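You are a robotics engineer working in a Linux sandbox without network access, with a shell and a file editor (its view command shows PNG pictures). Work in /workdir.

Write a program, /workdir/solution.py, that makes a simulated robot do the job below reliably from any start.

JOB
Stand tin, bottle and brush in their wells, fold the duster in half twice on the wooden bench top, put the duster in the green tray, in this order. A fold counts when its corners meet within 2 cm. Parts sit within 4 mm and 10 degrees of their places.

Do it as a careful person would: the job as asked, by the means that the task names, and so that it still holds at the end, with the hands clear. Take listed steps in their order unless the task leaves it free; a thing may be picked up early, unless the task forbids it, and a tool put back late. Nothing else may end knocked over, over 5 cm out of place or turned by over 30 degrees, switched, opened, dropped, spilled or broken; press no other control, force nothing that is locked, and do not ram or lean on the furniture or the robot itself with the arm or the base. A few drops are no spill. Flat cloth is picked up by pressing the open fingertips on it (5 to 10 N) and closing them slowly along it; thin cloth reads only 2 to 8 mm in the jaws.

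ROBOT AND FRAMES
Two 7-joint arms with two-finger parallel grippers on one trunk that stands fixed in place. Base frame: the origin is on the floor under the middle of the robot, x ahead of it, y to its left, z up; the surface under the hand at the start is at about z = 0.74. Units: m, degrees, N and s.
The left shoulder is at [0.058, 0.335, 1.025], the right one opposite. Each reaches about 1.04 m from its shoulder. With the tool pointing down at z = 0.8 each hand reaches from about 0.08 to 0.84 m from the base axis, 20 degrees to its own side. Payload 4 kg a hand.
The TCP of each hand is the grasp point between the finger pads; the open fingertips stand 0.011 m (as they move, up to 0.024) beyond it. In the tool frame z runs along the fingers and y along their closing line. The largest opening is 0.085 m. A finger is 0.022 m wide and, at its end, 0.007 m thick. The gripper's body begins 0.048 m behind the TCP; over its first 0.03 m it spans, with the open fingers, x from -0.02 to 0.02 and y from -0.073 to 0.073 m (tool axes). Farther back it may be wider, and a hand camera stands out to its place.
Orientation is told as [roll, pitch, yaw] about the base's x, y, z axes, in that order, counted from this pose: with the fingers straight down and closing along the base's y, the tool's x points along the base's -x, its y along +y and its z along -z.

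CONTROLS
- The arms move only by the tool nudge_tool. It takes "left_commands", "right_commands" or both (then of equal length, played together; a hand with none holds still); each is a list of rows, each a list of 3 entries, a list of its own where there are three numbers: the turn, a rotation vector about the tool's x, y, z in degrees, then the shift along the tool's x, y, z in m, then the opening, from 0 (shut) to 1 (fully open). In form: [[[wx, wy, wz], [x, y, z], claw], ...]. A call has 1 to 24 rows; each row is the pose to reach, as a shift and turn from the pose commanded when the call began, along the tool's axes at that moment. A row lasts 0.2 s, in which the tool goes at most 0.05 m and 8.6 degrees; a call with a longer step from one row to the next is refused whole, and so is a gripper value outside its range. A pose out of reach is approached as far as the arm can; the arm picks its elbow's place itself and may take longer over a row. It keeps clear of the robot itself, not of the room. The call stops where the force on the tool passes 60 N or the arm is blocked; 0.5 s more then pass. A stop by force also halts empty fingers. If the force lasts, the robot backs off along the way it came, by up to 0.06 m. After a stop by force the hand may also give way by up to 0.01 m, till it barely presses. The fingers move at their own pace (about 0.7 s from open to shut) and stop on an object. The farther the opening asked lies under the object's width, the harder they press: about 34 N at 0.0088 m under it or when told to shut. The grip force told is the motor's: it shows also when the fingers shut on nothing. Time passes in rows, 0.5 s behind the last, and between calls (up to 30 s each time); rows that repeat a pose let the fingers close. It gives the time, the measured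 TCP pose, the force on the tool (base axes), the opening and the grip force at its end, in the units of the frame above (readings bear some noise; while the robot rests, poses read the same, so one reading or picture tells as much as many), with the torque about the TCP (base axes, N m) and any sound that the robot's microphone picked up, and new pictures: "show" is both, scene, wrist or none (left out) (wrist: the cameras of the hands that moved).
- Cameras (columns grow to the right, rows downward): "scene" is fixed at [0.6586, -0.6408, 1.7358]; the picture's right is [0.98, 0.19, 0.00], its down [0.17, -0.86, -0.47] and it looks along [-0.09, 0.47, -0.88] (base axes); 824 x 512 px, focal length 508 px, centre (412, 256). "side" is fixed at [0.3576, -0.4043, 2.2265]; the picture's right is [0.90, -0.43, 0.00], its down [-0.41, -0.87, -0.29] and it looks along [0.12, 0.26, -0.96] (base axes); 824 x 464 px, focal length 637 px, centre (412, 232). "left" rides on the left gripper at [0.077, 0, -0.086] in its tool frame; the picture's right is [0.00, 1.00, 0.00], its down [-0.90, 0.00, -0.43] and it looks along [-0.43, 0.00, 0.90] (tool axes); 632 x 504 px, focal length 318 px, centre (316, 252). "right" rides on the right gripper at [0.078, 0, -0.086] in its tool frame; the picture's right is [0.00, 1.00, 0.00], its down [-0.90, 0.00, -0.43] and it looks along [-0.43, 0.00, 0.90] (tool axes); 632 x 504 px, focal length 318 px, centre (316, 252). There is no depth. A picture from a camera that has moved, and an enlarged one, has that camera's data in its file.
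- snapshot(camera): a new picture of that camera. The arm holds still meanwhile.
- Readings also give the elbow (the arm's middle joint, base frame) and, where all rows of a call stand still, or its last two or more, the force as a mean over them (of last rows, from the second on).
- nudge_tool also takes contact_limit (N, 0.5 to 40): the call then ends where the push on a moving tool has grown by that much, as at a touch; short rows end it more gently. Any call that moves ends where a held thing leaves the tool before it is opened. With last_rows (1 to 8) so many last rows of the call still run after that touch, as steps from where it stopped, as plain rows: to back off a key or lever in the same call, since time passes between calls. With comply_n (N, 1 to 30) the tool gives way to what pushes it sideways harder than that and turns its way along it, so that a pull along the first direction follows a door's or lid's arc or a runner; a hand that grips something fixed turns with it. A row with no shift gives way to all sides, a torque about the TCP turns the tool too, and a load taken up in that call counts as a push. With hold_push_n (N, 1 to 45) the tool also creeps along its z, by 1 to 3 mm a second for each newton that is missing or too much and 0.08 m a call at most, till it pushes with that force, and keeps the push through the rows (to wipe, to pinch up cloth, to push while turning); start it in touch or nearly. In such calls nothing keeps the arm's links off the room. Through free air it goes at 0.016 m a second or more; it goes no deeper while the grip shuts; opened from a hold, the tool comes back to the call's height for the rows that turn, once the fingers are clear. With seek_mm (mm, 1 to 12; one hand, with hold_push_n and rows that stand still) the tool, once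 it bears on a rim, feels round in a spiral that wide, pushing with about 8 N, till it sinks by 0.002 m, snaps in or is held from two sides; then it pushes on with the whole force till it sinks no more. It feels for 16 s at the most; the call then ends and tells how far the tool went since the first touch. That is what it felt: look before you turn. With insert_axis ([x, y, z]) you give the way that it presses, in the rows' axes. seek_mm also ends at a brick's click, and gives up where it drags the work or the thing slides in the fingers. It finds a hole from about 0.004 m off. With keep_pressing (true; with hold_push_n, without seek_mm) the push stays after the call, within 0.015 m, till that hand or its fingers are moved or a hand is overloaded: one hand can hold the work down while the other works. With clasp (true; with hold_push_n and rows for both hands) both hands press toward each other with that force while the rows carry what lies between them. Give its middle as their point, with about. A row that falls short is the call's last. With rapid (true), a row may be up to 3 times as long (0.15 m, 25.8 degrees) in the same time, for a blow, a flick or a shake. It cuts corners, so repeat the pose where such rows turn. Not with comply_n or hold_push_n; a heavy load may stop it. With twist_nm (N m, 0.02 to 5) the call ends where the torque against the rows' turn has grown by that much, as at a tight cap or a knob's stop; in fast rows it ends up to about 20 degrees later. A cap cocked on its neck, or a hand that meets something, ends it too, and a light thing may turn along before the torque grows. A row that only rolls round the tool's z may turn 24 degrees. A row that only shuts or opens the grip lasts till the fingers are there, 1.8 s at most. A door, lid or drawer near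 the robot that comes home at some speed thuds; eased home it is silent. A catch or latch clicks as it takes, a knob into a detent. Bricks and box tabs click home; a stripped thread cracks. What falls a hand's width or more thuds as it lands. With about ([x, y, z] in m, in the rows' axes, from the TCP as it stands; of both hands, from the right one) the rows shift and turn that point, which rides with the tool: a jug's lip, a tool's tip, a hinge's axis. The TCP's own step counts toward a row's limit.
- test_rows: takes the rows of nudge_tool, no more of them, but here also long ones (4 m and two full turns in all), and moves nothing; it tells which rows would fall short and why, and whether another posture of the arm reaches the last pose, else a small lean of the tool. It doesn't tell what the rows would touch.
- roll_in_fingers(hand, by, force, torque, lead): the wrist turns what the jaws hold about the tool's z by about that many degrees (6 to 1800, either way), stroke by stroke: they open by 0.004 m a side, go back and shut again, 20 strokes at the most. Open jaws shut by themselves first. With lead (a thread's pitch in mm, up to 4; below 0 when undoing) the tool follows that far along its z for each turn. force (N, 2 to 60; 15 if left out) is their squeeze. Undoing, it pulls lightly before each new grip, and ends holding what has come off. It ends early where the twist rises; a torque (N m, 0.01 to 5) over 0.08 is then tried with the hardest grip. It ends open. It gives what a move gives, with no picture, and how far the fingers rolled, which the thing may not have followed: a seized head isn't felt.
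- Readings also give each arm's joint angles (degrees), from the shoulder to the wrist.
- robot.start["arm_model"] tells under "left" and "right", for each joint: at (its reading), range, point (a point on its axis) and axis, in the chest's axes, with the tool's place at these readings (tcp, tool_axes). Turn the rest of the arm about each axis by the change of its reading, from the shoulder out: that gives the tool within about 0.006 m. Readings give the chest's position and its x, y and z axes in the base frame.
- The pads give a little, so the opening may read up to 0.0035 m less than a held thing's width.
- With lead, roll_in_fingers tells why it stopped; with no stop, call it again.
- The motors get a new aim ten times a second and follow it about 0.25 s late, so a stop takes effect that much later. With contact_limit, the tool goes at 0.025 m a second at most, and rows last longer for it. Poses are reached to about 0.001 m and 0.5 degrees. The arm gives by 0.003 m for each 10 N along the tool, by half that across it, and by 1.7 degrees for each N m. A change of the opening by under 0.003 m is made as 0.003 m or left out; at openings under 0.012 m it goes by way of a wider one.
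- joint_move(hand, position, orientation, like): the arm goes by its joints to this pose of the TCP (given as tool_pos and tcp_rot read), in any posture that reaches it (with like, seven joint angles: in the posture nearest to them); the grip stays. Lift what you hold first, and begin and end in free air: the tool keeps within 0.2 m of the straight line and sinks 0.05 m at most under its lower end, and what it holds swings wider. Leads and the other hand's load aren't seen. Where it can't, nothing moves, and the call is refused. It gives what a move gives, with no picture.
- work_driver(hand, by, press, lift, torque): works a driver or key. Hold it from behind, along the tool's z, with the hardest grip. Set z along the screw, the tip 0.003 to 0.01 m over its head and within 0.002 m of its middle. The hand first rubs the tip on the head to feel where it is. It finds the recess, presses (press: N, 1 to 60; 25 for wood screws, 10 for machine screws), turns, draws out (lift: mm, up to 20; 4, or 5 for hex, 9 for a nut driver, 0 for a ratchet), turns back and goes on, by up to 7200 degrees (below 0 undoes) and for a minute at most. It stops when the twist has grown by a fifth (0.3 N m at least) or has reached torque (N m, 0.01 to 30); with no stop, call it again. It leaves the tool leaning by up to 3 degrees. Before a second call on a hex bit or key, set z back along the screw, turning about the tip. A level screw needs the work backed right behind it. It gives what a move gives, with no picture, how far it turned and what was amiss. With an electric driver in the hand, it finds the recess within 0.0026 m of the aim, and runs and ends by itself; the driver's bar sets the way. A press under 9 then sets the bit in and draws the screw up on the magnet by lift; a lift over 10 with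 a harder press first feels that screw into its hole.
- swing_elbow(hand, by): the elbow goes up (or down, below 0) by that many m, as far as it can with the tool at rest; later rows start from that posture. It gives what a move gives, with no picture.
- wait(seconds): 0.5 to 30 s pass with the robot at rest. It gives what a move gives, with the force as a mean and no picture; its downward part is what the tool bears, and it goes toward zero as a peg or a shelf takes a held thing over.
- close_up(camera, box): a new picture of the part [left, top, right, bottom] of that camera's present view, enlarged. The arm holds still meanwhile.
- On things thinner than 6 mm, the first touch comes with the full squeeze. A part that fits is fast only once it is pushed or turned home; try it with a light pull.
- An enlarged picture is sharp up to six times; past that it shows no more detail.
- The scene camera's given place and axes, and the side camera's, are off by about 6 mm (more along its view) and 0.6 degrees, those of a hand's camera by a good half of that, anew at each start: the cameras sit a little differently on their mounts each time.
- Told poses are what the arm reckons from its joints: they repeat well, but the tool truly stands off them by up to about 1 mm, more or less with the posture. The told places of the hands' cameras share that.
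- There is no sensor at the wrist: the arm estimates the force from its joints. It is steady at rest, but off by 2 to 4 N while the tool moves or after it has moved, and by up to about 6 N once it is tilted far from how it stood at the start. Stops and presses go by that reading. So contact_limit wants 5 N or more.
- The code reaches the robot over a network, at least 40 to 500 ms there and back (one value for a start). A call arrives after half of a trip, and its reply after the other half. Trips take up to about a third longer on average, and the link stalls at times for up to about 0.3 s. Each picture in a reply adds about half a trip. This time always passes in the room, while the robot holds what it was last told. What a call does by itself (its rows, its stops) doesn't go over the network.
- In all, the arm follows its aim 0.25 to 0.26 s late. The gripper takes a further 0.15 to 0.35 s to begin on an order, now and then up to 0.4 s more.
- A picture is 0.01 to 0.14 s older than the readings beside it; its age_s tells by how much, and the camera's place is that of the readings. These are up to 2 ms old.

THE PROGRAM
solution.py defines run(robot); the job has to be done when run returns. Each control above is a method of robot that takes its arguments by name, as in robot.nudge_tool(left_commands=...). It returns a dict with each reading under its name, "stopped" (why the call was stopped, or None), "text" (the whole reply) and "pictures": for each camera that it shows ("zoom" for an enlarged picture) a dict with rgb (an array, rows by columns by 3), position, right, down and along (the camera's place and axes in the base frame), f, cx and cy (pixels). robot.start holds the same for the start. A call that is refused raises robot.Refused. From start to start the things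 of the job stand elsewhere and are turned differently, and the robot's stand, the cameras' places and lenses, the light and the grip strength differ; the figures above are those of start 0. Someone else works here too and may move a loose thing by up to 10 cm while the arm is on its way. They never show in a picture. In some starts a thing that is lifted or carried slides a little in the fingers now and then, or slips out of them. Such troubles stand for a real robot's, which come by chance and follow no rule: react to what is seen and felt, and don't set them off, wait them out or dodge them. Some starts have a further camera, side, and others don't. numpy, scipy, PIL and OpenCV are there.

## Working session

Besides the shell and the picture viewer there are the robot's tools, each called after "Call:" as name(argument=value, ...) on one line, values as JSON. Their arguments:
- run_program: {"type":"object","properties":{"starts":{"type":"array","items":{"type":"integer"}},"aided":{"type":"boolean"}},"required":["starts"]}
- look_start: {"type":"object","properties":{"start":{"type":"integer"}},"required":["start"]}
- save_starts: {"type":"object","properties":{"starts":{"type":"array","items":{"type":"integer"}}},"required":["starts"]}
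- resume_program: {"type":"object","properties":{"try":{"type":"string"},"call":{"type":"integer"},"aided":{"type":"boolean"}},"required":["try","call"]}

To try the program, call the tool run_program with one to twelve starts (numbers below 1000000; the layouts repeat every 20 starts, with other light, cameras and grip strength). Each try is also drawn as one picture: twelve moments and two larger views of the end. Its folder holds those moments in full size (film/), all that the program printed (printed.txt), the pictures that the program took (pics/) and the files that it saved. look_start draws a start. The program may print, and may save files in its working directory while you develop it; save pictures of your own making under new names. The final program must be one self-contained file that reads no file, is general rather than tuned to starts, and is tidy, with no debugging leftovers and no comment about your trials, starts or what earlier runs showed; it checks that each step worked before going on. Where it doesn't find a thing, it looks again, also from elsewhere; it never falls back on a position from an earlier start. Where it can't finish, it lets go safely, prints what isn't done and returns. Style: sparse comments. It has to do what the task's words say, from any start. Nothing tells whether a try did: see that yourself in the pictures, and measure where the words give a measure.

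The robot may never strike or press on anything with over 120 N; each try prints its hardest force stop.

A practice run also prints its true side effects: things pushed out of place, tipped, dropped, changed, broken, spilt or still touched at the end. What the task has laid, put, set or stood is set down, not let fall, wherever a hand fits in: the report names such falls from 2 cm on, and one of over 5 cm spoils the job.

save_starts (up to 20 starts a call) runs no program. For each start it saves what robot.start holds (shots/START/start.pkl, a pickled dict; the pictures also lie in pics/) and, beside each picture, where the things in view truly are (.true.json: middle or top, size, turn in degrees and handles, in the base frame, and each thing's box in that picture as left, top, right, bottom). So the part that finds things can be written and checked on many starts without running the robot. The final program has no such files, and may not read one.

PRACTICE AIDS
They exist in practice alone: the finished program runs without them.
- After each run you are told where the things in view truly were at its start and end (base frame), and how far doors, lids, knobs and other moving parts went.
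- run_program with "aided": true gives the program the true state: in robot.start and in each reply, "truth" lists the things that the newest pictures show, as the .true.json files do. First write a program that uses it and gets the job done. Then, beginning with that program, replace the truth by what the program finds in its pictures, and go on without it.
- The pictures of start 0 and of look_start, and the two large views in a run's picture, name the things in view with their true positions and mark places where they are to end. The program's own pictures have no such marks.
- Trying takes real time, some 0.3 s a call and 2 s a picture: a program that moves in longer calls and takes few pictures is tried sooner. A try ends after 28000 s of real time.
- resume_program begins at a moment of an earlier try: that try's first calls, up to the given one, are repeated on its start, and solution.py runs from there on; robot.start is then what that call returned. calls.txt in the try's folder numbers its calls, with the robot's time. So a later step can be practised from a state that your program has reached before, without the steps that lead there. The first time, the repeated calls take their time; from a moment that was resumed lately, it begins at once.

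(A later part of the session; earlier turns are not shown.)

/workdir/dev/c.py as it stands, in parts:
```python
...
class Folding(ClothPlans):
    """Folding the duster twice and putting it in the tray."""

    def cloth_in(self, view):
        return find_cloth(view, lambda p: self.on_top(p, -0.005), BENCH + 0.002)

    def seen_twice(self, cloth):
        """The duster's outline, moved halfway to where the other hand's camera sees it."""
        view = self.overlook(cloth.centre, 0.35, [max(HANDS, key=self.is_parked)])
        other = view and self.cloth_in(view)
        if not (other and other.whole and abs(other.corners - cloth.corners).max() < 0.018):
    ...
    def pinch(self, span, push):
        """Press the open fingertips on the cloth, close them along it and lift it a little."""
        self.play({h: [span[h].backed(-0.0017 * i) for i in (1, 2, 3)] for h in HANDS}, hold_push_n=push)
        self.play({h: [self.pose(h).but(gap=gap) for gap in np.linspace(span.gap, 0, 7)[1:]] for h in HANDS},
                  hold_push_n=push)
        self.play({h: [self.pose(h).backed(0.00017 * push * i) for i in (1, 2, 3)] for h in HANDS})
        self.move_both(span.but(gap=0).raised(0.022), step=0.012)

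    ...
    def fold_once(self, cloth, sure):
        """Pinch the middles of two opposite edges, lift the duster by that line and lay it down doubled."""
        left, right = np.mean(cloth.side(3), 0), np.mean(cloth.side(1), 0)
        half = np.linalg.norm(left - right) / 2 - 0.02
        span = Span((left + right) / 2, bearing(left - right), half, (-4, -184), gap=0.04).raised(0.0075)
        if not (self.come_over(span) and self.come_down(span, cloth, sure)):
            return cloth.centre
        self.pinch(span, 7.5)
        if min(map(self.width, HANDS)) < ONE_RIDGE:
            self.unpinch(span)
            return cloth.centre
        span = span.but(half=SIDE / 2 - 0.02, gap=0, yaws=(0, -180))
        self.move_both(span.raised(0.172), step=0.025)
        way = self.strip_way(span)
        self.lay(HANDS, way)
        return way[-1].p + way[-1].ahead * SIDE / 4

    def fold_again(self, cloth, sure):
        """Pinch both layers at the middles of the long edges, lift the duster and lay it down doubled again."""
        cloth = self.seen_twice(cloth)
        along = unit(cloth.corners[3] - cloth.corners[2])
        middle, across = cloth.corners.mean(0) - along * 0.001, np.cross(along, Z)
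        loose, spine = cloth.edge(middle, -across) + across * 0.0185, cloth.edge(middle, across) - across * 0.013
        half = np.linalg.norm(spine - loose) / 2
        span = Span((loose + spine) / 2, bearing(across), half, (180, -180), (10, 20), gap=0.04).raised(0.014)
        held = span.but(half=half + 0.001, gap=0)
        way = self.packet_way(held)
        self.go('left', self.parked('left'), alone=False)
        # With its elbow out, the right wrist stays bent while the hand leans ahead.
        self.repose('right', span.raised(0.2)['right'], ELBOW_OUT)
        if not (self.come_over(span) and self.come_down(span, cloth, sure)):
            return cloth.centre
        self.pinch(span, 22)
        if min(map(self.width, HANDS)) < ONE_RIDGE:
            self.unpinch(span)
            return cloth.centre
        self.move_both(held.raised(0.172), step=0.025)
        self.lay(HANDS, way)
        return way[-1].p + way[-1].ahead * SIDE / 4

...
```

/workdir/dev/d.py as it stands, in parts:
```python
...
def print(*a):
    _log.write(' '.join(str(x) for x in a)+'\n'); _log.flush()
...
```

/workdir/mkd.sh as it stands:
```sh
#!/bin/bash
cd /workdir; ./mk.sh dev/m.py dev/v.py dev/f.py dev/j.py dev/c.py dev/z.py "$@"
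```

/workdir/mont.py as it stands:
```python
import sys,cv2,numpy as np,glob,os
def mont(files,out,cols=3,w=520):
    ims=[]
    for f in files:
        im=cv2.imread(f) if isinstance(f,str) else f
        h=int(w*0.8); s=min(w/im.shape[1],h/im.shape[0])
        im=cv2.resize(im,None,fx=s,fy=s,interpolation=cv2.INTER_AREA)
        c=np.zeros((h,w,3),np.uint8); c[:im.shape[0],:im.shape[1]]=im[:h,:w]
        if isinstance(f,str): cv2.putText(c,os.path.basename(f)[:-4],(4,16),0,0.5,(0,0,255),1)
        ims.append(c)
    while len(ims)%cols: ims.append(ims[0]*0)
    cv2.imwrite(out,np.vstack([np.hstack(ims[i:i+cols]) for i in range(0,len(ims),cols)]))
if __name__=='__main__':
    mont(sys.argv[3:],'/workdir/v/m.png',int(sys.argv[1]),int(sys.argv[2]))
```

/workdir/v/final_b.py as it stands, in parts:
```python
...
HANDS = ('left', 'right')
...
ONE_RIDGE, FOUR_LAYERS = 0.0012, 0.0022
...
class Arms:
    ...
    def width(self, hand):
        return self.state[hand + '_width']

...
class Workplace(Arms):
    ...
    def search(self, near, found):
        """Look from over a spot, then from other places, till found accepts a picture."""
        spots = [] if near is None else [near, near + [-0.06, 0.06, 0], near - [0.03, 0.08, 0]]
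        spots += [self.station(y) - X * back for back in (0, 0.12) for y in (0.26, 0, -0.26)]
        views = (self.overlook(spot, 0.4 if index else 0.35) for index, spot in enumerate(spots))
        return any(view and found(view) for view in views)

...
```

View /workdir/runs/068_start617/film.png

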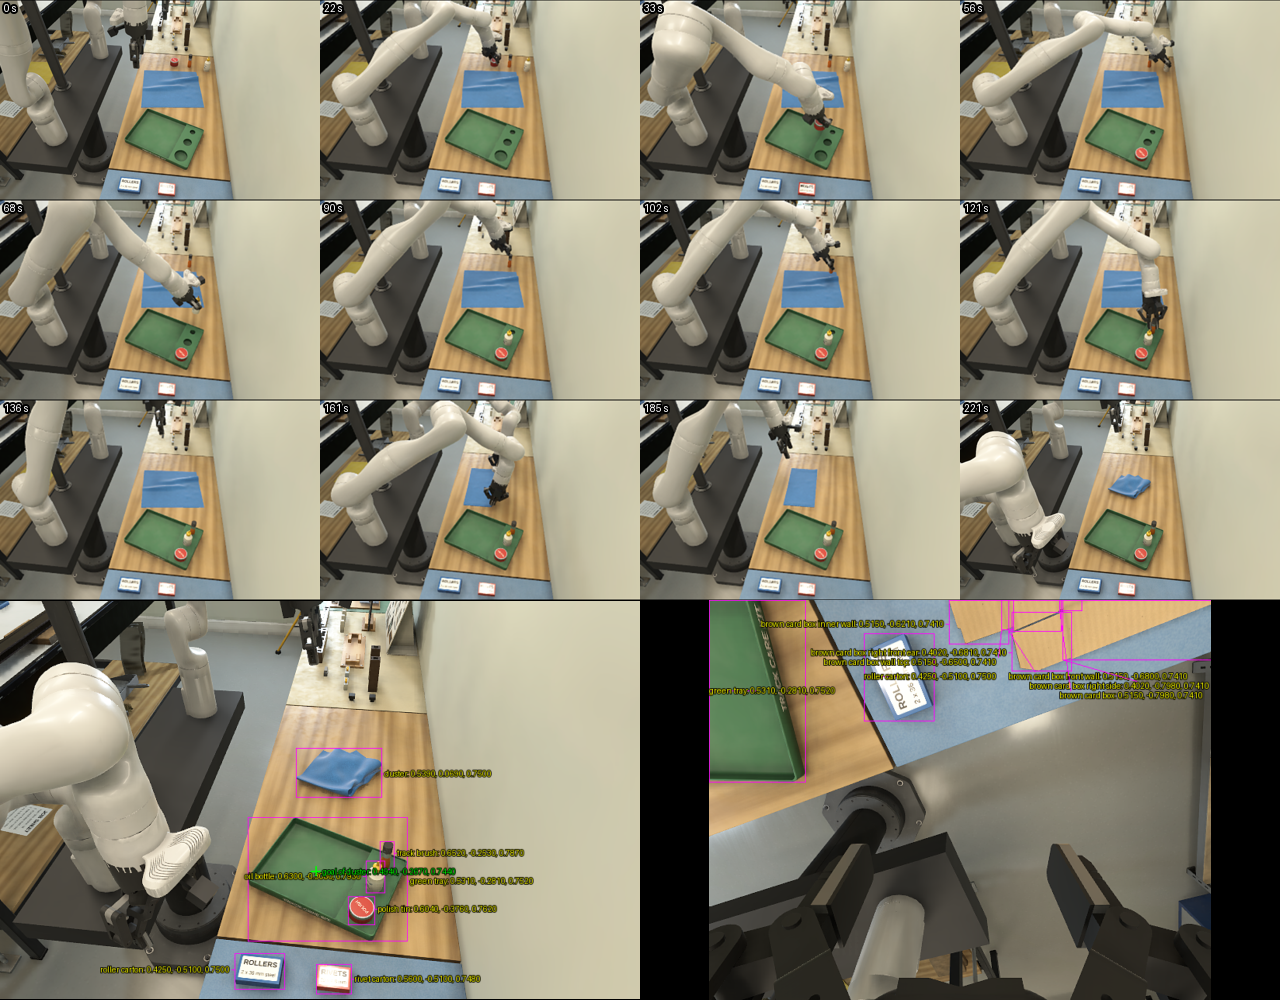

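```bash
cd /workdir && cat runs/068_start617/log.txt | cut -c1-170; ls runs/068_start617/pics | grep png | tail -9; echo; python3 - <<'E'
import glob,re
rows=[]
for f in sorted(glob.glob('runs/0[4-6]*_start*/log.txt')):
    L=open(f,errors='ignore').read().split('\n')
    for i,l in enumerate(L):
        if l.startswith('aim'):
            m=re.search(r'pinch w([\d.]+)/([\d.]+)',L[i+1]) if i+1<len(L) else None
            if not m: continue
            nxt=next((x for x in L[i+2:] if ' seen ' in x or 'UNPINCH' in x),'')
            laid=next((x for x in L[i+2:] if ' laid ' in x),'')
            mx=re.search(r'MAX (\d+)',nxt)
            rows.append((min(float(m[1]),float(m[2])),f[5:17],m[1],m[2],re.sub(r'left in |right in ','',l),mx[1] if mx else '-', 'UNP' if 'UNP' in nxt else '', (re.search(r'w[\d./]+',laid) or [''])[0]))
print(len(rows))
for r in sorted(rows)[:45]: print(*r[1:])
print('bad:')
for r in rows:
    if r[5]=='-' or int(r[5])>20: print(*r[1:])
E
```

```text
22s tin take True right [-22.  -0.] -128 
44s tin let go seated w60.8 inhand[ -2.8  -0.8 127.4] tilt0 z4 well[ 1.  -0.8]
56s bottle take True right [-37.  -0.] -150 
75s bottle touch 20 w33.5 inhand[-1.8 -0.4 14.8] tilt1 z20 well[ 1.2 -2. ]
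85s bottle let go seated w43.6 inhand[ -2.6  -0.5 114.5] tilt0 z4 well[0.2 1. ]
96s brush take True right [-30.  -0.] -134 
121s brush touch 16 w22.0 inhand[ 2.8 -0.1  8.7] tilt1 z20 well[-1.3 -2. ]
132s brush let go seated w32.0 inhand[  2.9  -0.3 109.4] tilt0 z4 well[ 0.7 -1. ]
136s seen [322.6 309. ] 0.95 yaw5 folds 0 top23
152s pinch w2.4/2.4 top36
161s laid (550 60 90) w2.4/2.4 top21 0-3(-8 1 1) 1-2(-2 0 2) len 319 318
169s seen [159.3 319.7] 0.97 yaw-0 folds 1 top8 0-3(-7 2 1) 1-2(-2 0 2) len 319 317
twice [0.5 1. ]
191s spread 28 43 -48 96 60 59 -101
aim left in 17.9 right in 16.5 top 21.0 along -1.8/-2.7
205s pinch w2.7/2.4 top29 0-3(-13 -3 2) 1-2(-1 -1 2) len 282 284
213s laid (490 0 -20) J 3 75 -68 134 137 73 -172 w2.7/2.4 top32 MAX 97 0-3(-96 -13 2) 1-2(-56 52 0) 3-2(40 66 0)
221s seen [190.3 204.4] 0.76 yaw-23 folds None top30 MAX 99 0-3(-98 -13 1) 1-2(-56 51 0) 3-2(40 70 0)
Stopped: the duster does not lie neatly. Not done: fold the duster twice, put the duster in the tray
end
113_right.png
118_left.png
119_right.png
133_right.png
136_left.png
143_left.png
144_right.png
151_left.png
159_left.png

50
050_start438 2.0 2.0 aim 16.9 18.4 top 23.4 along -5.1/-7.6 - UNP w2.0/3.6
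050_start438 2.0 3.2 aim 16.6 20.0 top 28.8 along -7.3/-2.0 46  w2.0/3.6
050_start436 3.6 2.3 aim 21.6 15.3 top 19.8 along -0.5/-1.4 - UNP w4.4/2.9
050_start436 4.0 2.3 aim 20.2 15.5 top 20.9 along -1.9/0.3 - UNP w4.4/2.9
051_start438 3.2 2.4 aim 24.0 13.0 top 22.3 along -5.0/-1.7 150  w3.2/2.4
068_start617 2.7 2.4 aim 17.9 16.5 top 21.0 along -1.8/-2.7 99  w2.7/2.4
051_start452 3.6 2.8 aim 18.0 17.6 top 22.1 along -1.9/-1.8 26  w3.6/3.1
050_start420 3.2 2.9 aim 19.6 17.9 top 21.9 along 0.1/0.2 23  w3.6/3.2
050_start436 4.0 2.9 aim 21.8 18.0 top 29.4 along -3.3/0.9 28  w4.4/2.9
050_start437 2.9 3.5 aim 19.7 17.0 top 22.0 along -1.5/-2.0 13  w2.9/3.5
064_start452 6.7 3.1 aim 18.6 15.4 top 20.9 along 0.8/-0.6 18  w3.1/3.1
050_start422 3.2 5.6 aim 21.2 15.1 top 21.1 along -0.2/-0.6 17  w3.6/5.6
050_start426 3.2 6.0 aim 19.2 17.9 top 22.4 along 1.5/0.1 15  w3.5/4.0
051_start436 4.0 3.2 aim 17.0 18.6 top 23.1 along -0.1/-1.1 15  w4.4/3.2
051_start443 3.6 3.2 aim 16.8 18.6 top 23.6 along -0.3/-0.3 11  w4.0/3.2
051_start451 3.2 3.2 aim 15.8 18.9 top 24.4 along 1.4/-0.6 22  w3.2/2.8
064_start438 3.2 6.8 aim 14.5 19.4 top 22.9 along -2.2/-4.1 13  w3.2/4.4
064_start451 3.2 3.5 aim 18.1 15.7 top 21.2 along 2.3/1.9 11  w3.2/3.8
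064_start506 3.2 4.5 aim 19.2 13.9 top 18.9 along -0.7/-2.1 14  w3.5/4.5
064_start512 3.2 4.5 aim 19.7 14.4 top 20.4 along 1.0/0.6 13  w3.5/4.5
064_start517 3.2 4.0 aim 18.6 13.4 top 18.9 along 1.3/1.9 14  w3.6/4.0
068_start569 3.2 5.8 aim 18.4 14.9 top 20.4 along 0.1/-0.8 13  w3.5/5.8
068_start570 3.6 3.2 aim 19.2 13.2 top 19.3 along 1.2/0.3 19  w3.6/3.2
051_start448 3.3 3.7 aim 17.5 17.9 top 23.0 along -0.0/-0.9 15  w3.7/4.1
051_start459 3.3 4.3 aim 16.6 19.4 top 23.9 along -1.1/-1.6 12  w3.6/4.0
051_start437 3.5 3.8 aim 17.6 17.3 top 23.3 along -1.9/-2.3 15  w3.5/3.8
064_start513 4.0 3.5 aim 15.7 17.6 top 21.6 along 0.1/-0.9 14  w4.0/4.0
068_start567 3.5 6.8 aim 17.5 14.8 top 19.3 along 1.3/1.4 15  w3.5/5.9
051_start435 3.6 4.0 aim 16.4 18.9 top 22.4 along 1.6/0.7 13  w3.6/4.0
068_start560 3.6 6.0 aim 17.0 17.0 top 21.6 along 3.5/2.6 18  w4.1/4.8
068_start562 3.6 5.3 aim 15.9 18.1 top 22.6 along 1.2/0.2 19  w3.6/3.6
068_start598 6.0 3.6 aim 18.9 15.7 top 21.2 along 0.1/0.2 15  w3.2/3.6
068_start611 3.6 4.8 aim 16.9 15.8 top 21.3 along -0.5/-1.4 13  w4.0/4.8
051_start449 3.7 3.9 aim 18.6 16.6 top 21.6 along 0.6/-0.3 16  w3.7/3.9
064_start515 3.8 4.6 aim 16.8 16.4 top 21.4 along 0.7/0.3 16  w4.6/4.6
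064_start420 4.0 4.3 aim 15.8 17.2 top 20.7 along 1.3/-0.2 11  w4.0/4.3
050_start424 4.1 4.8 aim 19.4 18.5 top 24.5 along -2.4/-2.8 17  w4.1/4.8
051_start454 4.1 4.1 aim 16.0 17.3 top 22.8 along -0.6/-1.0 -  
068_start564 4.2 6.8 aim 18.1 15.8 top 20.3 along 1.7/0.7 14  w4.2/4.6
068_start561 4.4 4.4 aim 17.2 15.6 top 20.6 along 3.0/1.5 13  w4.4/4.4
050_start427 5.0 6.3 aim 18.9 17.1 top 22.2 along 0.8/-0.1 15  w5.0/5.0
050_start421 6.0 5.5 aim 18.5 17.5 top 22.5 along 1.4/1.0 12  w6.0/4.3
068_start571 6.1 5.8 aim 18.6 15.0 top 20.0 along 0.1/-0.3 14  w5.8/6.1
050_start430 6.6 5.9 aim 15.3 21.5 top 24.5 along 1.3/-0.2 12  w5.9/5.5
064_start516 5.9 5.9 aim 17.2 17.5 top 22.0 along 1.2/1.3 13  w5.6/5.9
bad:
050_start420 3.2 2.9 aim 19.6 17.9 top 21.9 along 0.1/0.2 23  w3.6/3.2
050_start436 3.6 2.3 aim 21.6 15.3 top 19.8 along -0.5/-1.4 - UNP w4.4/2.9
050_start436 4.0 2.3 aim 20.2 15.5 top 20.9 along -1.9/0.3 - UNP w4.4/2.9
050_start436 4.0 2.9 aim 21.8 18.0 top 29.4 along -3.3/0.9 28  w4.4/2.9
050_start438 2.0 2.0 aim 16.9 18.4 top 23.4 along -5.1/-7.6 - UNP w2.0/3.6
050_start438 2.0 3.2 aim 16.6 20.0 top 28.8 along -7.3/-2.0 46  w2.0/3.6
051_start438 3.2 2.4 aim 24.0 13.0 top 22.3 along -5.0/-1.7 150  w3.2/2.4
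051_start451 3.2 3.2 aim 15.8 18.9 top 24.4 along 1.4/-0.6 22  w3.2/2.8
051_start452 3.6 2.8 aim 18.0 17.6 top 22.1 along -1.9/-1.8 26  w3.6/3.1
051_start454 4.1 4.1 aim 16.0 17.3 top 22.8 along -0.6/-1.0 -  
068_start617 2.7 2.4 aim 17.9 16.5 top 21.0 along -1.8/-2.7 99  w2.7/2.4
```

```bash
cd /workdir && ls dev; ls *.sh *.md *.txt 2>/dev/null; python3 - <<'E'
import glob,re
import numpy as np
rows=[]
for f in sorted(glob.glob('runs/*_start*/log.txt')):
    L=open(f,errors='ignore').read().split('\n')
    for i,l in enumerate(L):
        if l.startswith('aim'):
            m=re.search(r'pinch w([\d.]+)/([\d.]+)',L[i+1]) if i+1<len(L) else None
            if not m: continue
            nxt=next((x for x in L[i+2:] if ' seen ' in x or 'UNPINCH' in x),'')
            mx=re.search(r'MAX (\d+) (.*)',nxt)
            v=[float(x) for x in re.findall(r'-?\d+\.\d+',l)]
            rows.append((v[3],f[5:17].replace('_start',' '),v[0],v[1],v[2],v[4],m[1],m[2],mx[1] if mx else '-', mx[2] if mx else ''))
for r in sorted(rows): print(*r)
E
cmp solution.py v/final_b.py
```

```text
base.py
c.py
c_a.py
c_corner.py
c_direct0.py
c_direct1.py
c_direct2.py
c_direct3.py
c_old.py
c_tent0.py
c_tent1.py
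c_tent2.py
c_tent3.py
c_tent4.py
d.py
e1.py
e10.py
e11.py
e12.py
e13.py
e14.py
e15.py
e16.py
e17.py
e18.py
e19.py
e2.py
e20.py
e21.py
e3.py
e4.py
e5.py
e6.py
e7.py
e8.py
e9.py
f.py
f_a.py
j.py
j_1.py
j_a.py
j_old.py
lab.py
m.py
r1.py
r2.py
r3.py
r4.py
r5.py
res.py
v.py
x.py
x1.py
z.py
fl.sh
lg.sh
mk.sh
mkd.sh
pl.sh
rep.sh
rl.sh
rr.sh
show.sh
Traceback (most recent call last):
  File "<stdin>", line 13, in <module>
IndexError: list index out of range
```

```bash
cd /workdir && python3 mont.py 3 500 runs/068_start617/pics/151_left.png $(ls runs/068_start571/pics/*_left.png | tail -2 | head -1) $(ls runs/068_start562/pics/*_left.png | tail -2 | head -1) runs/068_start617/pics/159_left.png $(ls runs/068_start571/pics/*_left.png | tail -1) $(ls runs/068_start562/pics/*_left.png | tail -1)
```

```text
(no output)
```

View /workdir/v/m.png

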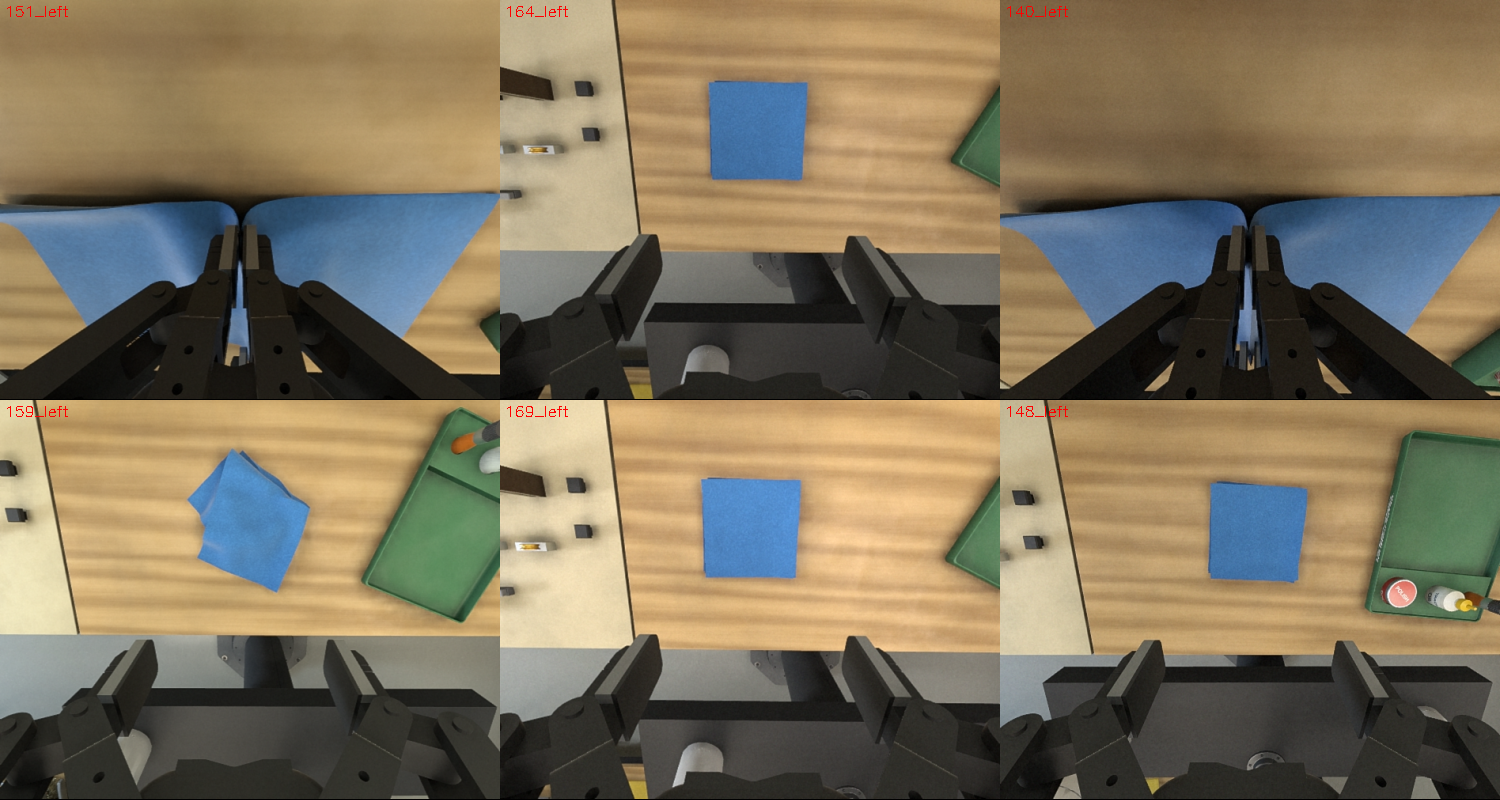

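```bash
cd /workdir && cat > v/aims.py <<'E'
import glob,re,sys
rows=[]
for f in sorted(glob.glob(sys.argv[1] if len(sys.argv)>1 else 'runs/*_start*/log.txt')):
    L=open(f,errors='ignore').read().split('\n')
    for i,l in enumerate(L):
        if l.startswith('aim left'):
            m=re.search(r'pinch w([\d.]+)/([\d.]+)',L[i+1]) if i+1<len(L) else None
            v=[float(x) for x in re.findall(r'-?\d+\.\d+',l)]
            if not m or len(v)<5: continue
            nxt=next((x for x in L[i+2:] if ' seen ' in x or 'UNPINCH' in x),'')
            mx=re.search(r'MAX (\d+) (.*)',nxt)
            rows.append((v[3],v[4],f[5:17].replace('_start',' '),'L',v[0],'R',v[1],v[2],'w',m[1],m[2],'max',mx[1] if mx else '-', mx[2] if mx else ''))
for r in sorted(rows): print(*r)
E
python3 v/aims.py; cat dev/x1.py | head -40; cat dev/res.py | head -30
```

```text
-7.3 -2.0 050 438 L 16.6 R 20.0 28.8 w 2.0 3.2 max 46 0-3(-38 -26 0) 1-2(-2 -4 -2) 3-2(20 34 -2)
-5.1 -7.6 050 438 L 16.9 R 18.4 23.4 w 2.0 2.0 max - 
-5.0 -1.7 051 438 L 24.0 R 13.0 22.3 w 3.2 2.4 max 150 0-3(-80 -20 0) 1-2(-133 -69 0) 3-2(-19 4 0)
-3.3 0.9 050 436 L 21.8 R 18.0 29.4 w 4.0 2.9 max 28 0-3(-28 -2 -4) 1-2(-10 -13 -1) 3-2(11 -4 3)
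-2.4 -2.8 050 424 L 19.4 R 18.5 24.5 w 4.1 4.8 max 17 0-3(-17 0 0) 1-2(-7 -8 -1) 3-2(5 -1 3)
-2.2 -4.1 064 438 L 14.5 R 19.4 22.9 w 3.2 6.8 max 13 0-3(-10 0 1) 1-2(-6 -8 -1) 3-2(4 0 3)
-1.9 -2.3 051 437 L 17.6 R 17.3 23.3 w 3.5 3.8 max 15 0-3(-7 1 0) 1-2(-6 -5 -1) 3-2(7 1 3)
-1.9 -1.8 051 452 L 18.0 R 17.6 22.1 w 3.6 2.8 max 26 0-3(-15 -7 0) 1-2(-8 -13 -1) 3-2(10 6 3)
-1.9 0.3 050 436 L 20.2 R 15.5 20.9 w 4.0 2.3 max - 
-1.8 -2.7 068 617 L 17.9 R 16.5 21.0 w 2.7 2.4 max 99 0-3(-98 -13 1) 1-2(-56 51 0) 3-2(40 70 0)
-1.6 -2.5 051 445 L 17.9 R 17.8 21.8 w 6.7 6.0 max 13 0-3(-10 -3 1) 1-2(-4 -9 -1) 3-2(3 1 3)
-1.5 -2.0 050 437 L 19.7 R 17.0 22.0 w 2.9 3.5 max 13 0-3(-10 1 1) 1-2(-4 -7 -1) 3-2(5 2 3)
-1.1 -1.6 051 459 L 16.6 R 19.4 23.9 w 3.3 4.3 max 12 0-3(-9 0 1) 1-2(-5 -6 -1) 3-2(-2 -2 3)
-0.7 -2.1 064 506 L 19.2 R 13.9 18.9 w 3.2 4.5 max 14 0-3(-8 2 1) 1-2(-7 -6 -1) 3-2(5 1 3)
-0.6 -1.0 051 454 L 16.0 R 17.3 22.8 w 4.1 4.1 max - 
-0.5 -1.4 050 436 L 21.6 R 15.3 19.8 w 3.6 2.3 max - 
-0.5 -1.4 068 611 L 16.9 R 15.8 21.3 w 3.6 4.8 max 13 0-3(-10 -1 1) 1-2(-3 -9 -1) 3-2(5 1 3)
-0.3 -0.3 051 443 L 16.8 R 18.6 23.6 w 3.6 3.2 max 11 0-3(-11 -2 1) 1-2(-4 -7 -1) 3-2(3 1 3)
-0.2 -0.6 050 422 L 21.2 R 15.1 21.1 w 3.2 5.6 max 17 0-3(-13 -2 1) 1-2(-5 -11 -2) 3-2(6 2 2)
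-0.1 -1.1 050 433 L 15.7 R 19.1 26.1 w 6.0 6.9 max 14 0-3(-13 0 0) 1-2(-9 -7 -2) 3-2(3 0 2)
-0.1 -1.1 051 436 L 17.0 R 18.6 23.1 w 4.0 3.2 max 15 0-3(-9 1 1) 1-2(-4 -8 -1) 3-2(8 0 3)
-0.0 -0.9 051 448 L 17.5 R 17.9 23.0 w 3.3 3.7 max 15 0-3(-10 0 1) 1-2(-5 -10 -1) 3-2(5 0 3)
0.1 -0.9 064 513 L 15.7 R 17.6 21.6 w 4.0 3.5 max 14 0-3(-8 1 1) 1-2(-7 -7 -1) 3-2(4 0 3)
0.1 -0.8 068 569 L 18.4 R 14.9 20.4 w 3.2 5.8 max 13 0-3(-13 0 1) 1-2(-5 -8 -1) 3-2(5 0 3)
0.1 -0.3 068 571 L 18.6 R 15.0 20.0 w 6.1 5.8 max 14 0-3(-12 -4 1) 1-2(-5 -8 -1) 3-2(4 2 3)
0.1 0.2 050 420 L 19.6 R 17.9 21.9 w 3.2 2.9 max 23 0-3(-17 -8 0) 1-2(-12 -16 -1) 3-2(3 1 1)
0.1 0.2 068 598 L 18.9 R 15.7 21.2 w 6.0 3.6 max 15 0-3(-15 -2 1) 1-2(-5 -8 -1) 3-2(6 1 3)
0.6 -0.3 051 449 L 18.6 R 16.6 21.6 w 3.7 3.9 max 16 0-3(-16 -1 0) 1-2(-6 -7 -1) 3-2(3 -3 3)
0.6 0.1 064 514 L 17.5 R 15.9 21.4 w 6.1 6.1 max 16 0-3(-12 -3 1) 1-2(-4 -10 -2) 3-2(5 2 2)
0.7 0.3 064 515 L 16.8 R 16.4 21.4 w 3.8 4.6 max 16 0-3(-11 -2 1) 1-2(-3 -10 -1) 3-2(6 2 3)
0.8 -0.6 064 452 L 18.6 R 15.4 20.9 w 6.7 3.1 max 18 0-3(-12 -2 1) 1-2(-7 -11 -2) 3-2(6 1 2)
0.8 -0.1 050 427 L 18.9 R 17.1 22.2 w 5.0 6.3 max 15 0-3(-14 -1 1) 1-2(-8 -9 -2) 3-2(5 -2 2)
1.0 0.6 064 512 L 19.7 R 14.4 20.4 w 3.2 4.5 max 13 0-3(-9 -1 1) 1-2(-5 -7 -1) 3-2(3 2 3)
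1.2 0.2 068 562 L 15.9 R 18.1 22.6 w 3.6 5.3 max 19 0-3(-14 -4 1) 1-2(-8 -14 -2) 3-2(4 0 2)
1.2 0.3 068 570 L 19.2 R 13.2 19.3 w 3.6 3.2 max 19 0-3(-16 1 0) 1-2(-11 -9 -2) 3-2(6 -1 2)
1.2 1.3 064 516 L 17.2 R 17.5 22.0 w 5.9 5.9 max 13 0-3(-13 -1 1) 1-2(-4 -5 -1) 3-2(5 2 3)
1.3 -0.2 050 430 L 15.3 R 21.5 24.5 w 6.6 5.9 max 12 0-3(-12 -2 1) 1-2(-4 -5 -1) 3-2(2 1 3)
1.3 -0.2 064 420 L 15.8 R 17.2 20.7 w 4.0 4.3 max 11 0-3(-9 -2 1) 1-2(-3 -6 -1) 3-2(3 2 3)
1.3 1.4 068 567 L 17.5 R 14.8 19.3 w 3.5 6.8 max 15 0-3(-13 0 1) 1-2(-8 -8 -2) 3-2(4 0 2)
1.3 1.9 064 517 L 18.6 R 13.4 18.9 w 3.2 4.0 max 14 0-3(-9 0 1) 1-2(-4 -8 -1) 3-2(6 1 3)
1.4 -0.6 051 451 L 15.8 R 18.9 24.4 w 3.2 3.2 max 22 0-3(-5 -1 3) 1-2(-8 -17 0) 3-2(4 1 2)
1.4 1.0 050 421 L 18.5 R 17.5 22.5 w 6.0 5.5 max 12 0-3(-11 -4 1) 1-2(-3 -4 -1) 3-2(4 3 3)
1.5 0.1 050 426 L 19.2 R 17.9 22.4 w 3.2 6.0 max 15 0-3(-14 -2 1) 1-2(-8 -9 -2) 3-2(4 -1 2)
1.6 0.2 064 449 L 16.9 R 15.9 19.9 w 6.0 6.4 max 14 0-3(-12 0 1) 1-2(-8 -6 -2) 3-2(4 0 2)
1.6 0.7 051 435 L 16.4 R 18.9 22.4 w 3.6 4.0 max 13 0-3(-8 -1 1) 1-2(-4 -8 -2) 3-2(4 2 2)
1.7 0.7 068 564 L 18.1 R 15.8 20.3 w 4.2 6.8 max 14 0-3(-14 0 1) 1-2(-7 -9 -1) 3-2(3 -2 3)
2.3 1.9 064 451 L 18.1 R 15.7 21.2 w 3.2 3.5 max 11 0-3(-11 -3 1) 1-2(0 -5 -1) 3-2(5 4 3)
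3.0 1.5 068 561 L 17.2 R 15.6 20.6 w 4.4 4.4 max 13 0-3(-11 -1 1) 1-2(-4 -8 -1) 3-2(5 1 3)
3.4 1.4 068 586 L 17.4 R 15.1 20.2 w 6.5 6.0 max 14 0-3(-14 0 1) 1-2(-4 -5 -1) 3-2(6 1 3)
3.5 2.6 068 560 L 17.0 R 17.0 21.6 w 3.6 6.0 max 18 0-3(-17 -5 -1) 1-2(-5 -7 -1) 3-2(4 2 3)
def run(robot):
    a=resumed(robot)
    try:
        span=held_span(a); end=span.but(p=[0.48,-0.01,BENCH+0.011],turn=0,tilt=(15,35))
        E=((0.042,0.01,1),(0.028,0,1),(0,0,1))
        T={'old':(((0.21,0.163,0),(0.17,0.118,0.3))+E,0.02),
           'back':(((0.24,0.163,-0.7),(0.2,0.115,-0.7),(0.14,0.08,-0.3))+E,0.02),
           'fwd':(((0.24,0.163,1),(0.2,0.115,1))+E,0.02),
           'fast':(((0.3,0.163,0),)+E,0.049),
           'slow':(((0.3,0.163,0),)+E,0.01),
           'tip90':(((0.3,0.163,0),(0.27,0.125,0),(0.2,0.09,0.2))+E,0.02),
           'low':(((0.3,0.163,0),(0.27,0.125,0),(0.22,0.07,0.5),(0.1,0.06,1))+E,0.02),
           'old2':(((0.21,0.163,0),(0.17,0.118,0.3))+E,0.02)}
        a.snap('scene')
        for name,(t,step) in T.items():
            way=[end.but(tilt=end.tilt*s).moved(end.ahead*f+Z*h) for f,h,s in t]
            a.move_both(way[0],step=0.025); a.call('wait',seconds=1.0)
            if name in('old','old2','back'): a.dus('hang')
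            a.move_both(*way[1:],step=step); a.dus('up '+name)
            a.move_both(end.but(tilt=0).moved(end.ahead*0.14+Z*0.17),step=0.025)
    except Exception: print(traceback.format_exc())

RES={'mount': {'left': [-0.00017, 0.00169, 0.00264, 0.10382, 0.35276, 0.33311], 'right': [-0.00115, -0.00123, -0.00155, -0.22247, 0.1064, 0.19374]}, 'gains': {'left': [1.10626, 0.95022, 0.83044], 'right': [1.01022, 0.95377, 0.84428]}, 'low': [0.322, -0.45], 'high': [0.794, 0.398], 'tray': [0.60251, -0.26779, 80.61188], 'feet': [[0.7217, 0.23526, 0.74], [0.43773, 0.27271, 0.74], [0.60764, 0.28908, 0.74]]}
def resumed(robot,done):
    a=Job(robot); r=RES
    a.mount={h:np.array(v) for h,v in r['mount'].items()}; a.gains={h:np.array(v) for h,v in r['gains'].items()}
    a.low,a.high,a.tray=np.array(r['low']),np.array(r['high']),Tray(*r['tray'])
    for it,f in zip(a.items,r['feet']): it.foot=f and np.array(f)
    for it in a.items[:done]: it.foot=a.tray.well(it); a.seated.append(it)
    return a
```

```bash
cd /workdir && grep -ah 'pinch w' runs/06[48]_start*/log.txt | grep -av '0-3' | sed -E 's/.*w([0-9./]+).*/\1/' | sort | uniq -c; cat rr.sh rep.sh; grep -n 'ONE_RIDGE\|FOUR_LAYERS\|along \* 0.001' dev/{m,v,f,j,c,z}.py; grep -n '' runs/068_start617/calls.txt | tail -24 | cut -d: -f2
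```

```text
      1 2.2/2.2
      4 2.3/2.3
     12 2.4/2.4
      1 2.4/2.8
      5 2.5/2.5
      1 2.6/2.6
#!/bin/bash
# rr.sh FIRST LAST npics width : logs and zoom pictures of resumed runs
cd /workdir; date; F=""
for n in $(seq -f %03g $1 $2); do for d in runs/${n}_start*; do echo == $d; grep -v -e '^  ' -e '^$' -e Traceback $d/log.txt | cut -c1-260; F="$F $(ls $d/pics/*.png | grep -e zoom -e mark | tail -${3:-4})"; done; done
python3 mont.py ${5:-${3:-4}} ${4:-380} $F
#!/bin/bash
# rep.sh RUN cols width [grep -v patterns]
cd /workdir; date; n=$1; c=${2:-6}; w=${3:-300}
D=$(ls -d runs/${n}_start* | sort -t t -k3 -n)
for d in $D; do echo == $d; grep -v -e '^\[\[' -e settle -e hang1 $d/log.txt; done
python3 mont.py $c $w $(for d in $D; do ls $d/pics/*.png | grep -v /000_ | tail -$c; done)
dev/m.py:18:ONE_RIDGE, FOUR_LAYERS = 0.0012, 0.0022
dev/c.py:234:        if min(map(self.width, HANDS)) < ONE_RIDGE:
dev/c.py:247:        middle, across = cloth.corners.mean(0) - along * 0.001, np.cross(along, Z)
dev/c.py:259:        if min(map(self.width, HANDS)) < ONE_RIDGE:
dev/c.py:279:        if self.width(hand) < FOUR_LAYERS:
dev/z.py:18:        holding = [h for h in HANDS if self.state[h + '_gripper_force'] > 5 and self.width(h) > ONE_RIDGE]
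109 168.9 s nudge_tool
110 169.0 s snapshot
111 173.8 s nudge_tool
112 174.0 s snapshot
113 178.3 s nudge_tool
114 185.2 s joint_move
115 187.1 s nudge_tool
116 190.7 s nudge_tool
117 191.7 s nudge_tool
118 191.9 s snapshot
119 192.1 s snapshot
120 193.1 s nudge_tool
121 194.3 s nudge_tool
122 201.8 s nudge_tool
123 203.1 s nudge_tool
124 204.6 s nudge_tool
125 204.8 s snapshot
126 206.8 s nudge_tool
127 209.2 s nudge_tool
128 213.4 s nudge_tool
129 214.6 s nudge_tool
130 216.4 s nudge_tool
131 220.7 s nudge_tool
132 220.8 s snapshot
```

```bash
cd /workdir && cp dev/c.py v/c_final_b.py && python3 - <<'E'
p='dev/c.py'; s=open(p).read()
s=s.replace("cloth.corners.mean(0) - along * 0.001,","cloth.corners.mean(0) + along * 0.0015,")
a='''        self.pinch(span, 7.5)
        if min(map(self.width, HANDS)) < ONE_RIDGE:
'''
b='''        self.pinch(span, 7.5)
        self.ridge = min(map(self.width, HANDS))
        if self.ridge < ONE_RIDGE:
'''
assert a in s; s=s.replace(a,b)
a='''        self.pinch(span, 22)
        if min(map(self.width, HANDS)) < ONE_RIDGE:
'''
b='''        self.pinch(span, 22)
        # The loose edges fall open unless the right hand holds more than one layer.
        if self.width('left') < ONE_RIDGE or self.width('right') < self.ridge + 0.0002:
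'''
assert a in s; s=s.replace(a,b)
a='''    """Folding the duster twice and putting it in the tray."""
'''
assert a in s; s=s.replace(a,a+"    ridge = ONE_RIDGE\n")
open(p,'w').write(s)
E
diff dev/c.py v/c_final_b.py; ./mkd.sh dev/d.py
```

```text
147d146
<     ridge = ONE_RIDGE
235,236c234
<         self.ridge = min(map(self.width, HANDS))
<         if self.ridge < ONE_RIDGE:
---
>         if min(map(self.width, HANDS)) < ONE_RIDGE:
249c247
<         middle, across = cloth.corners.mean(0) + along * 0.0015, np.cross(along, Z)
---
>         middle, across = cloth.corners.mean(0) - along * 0.001, np.cross(along, Z)
261,262c259
<         # The loose edges fall open unless the right hand holds more than one layer.
<         if self.width('left') < ONE_RIDGE or self.width('right') < self.ridge + 0.0002:
---
>         if min(map(self.width, HANDS)) < ONE_RIDGE:
```

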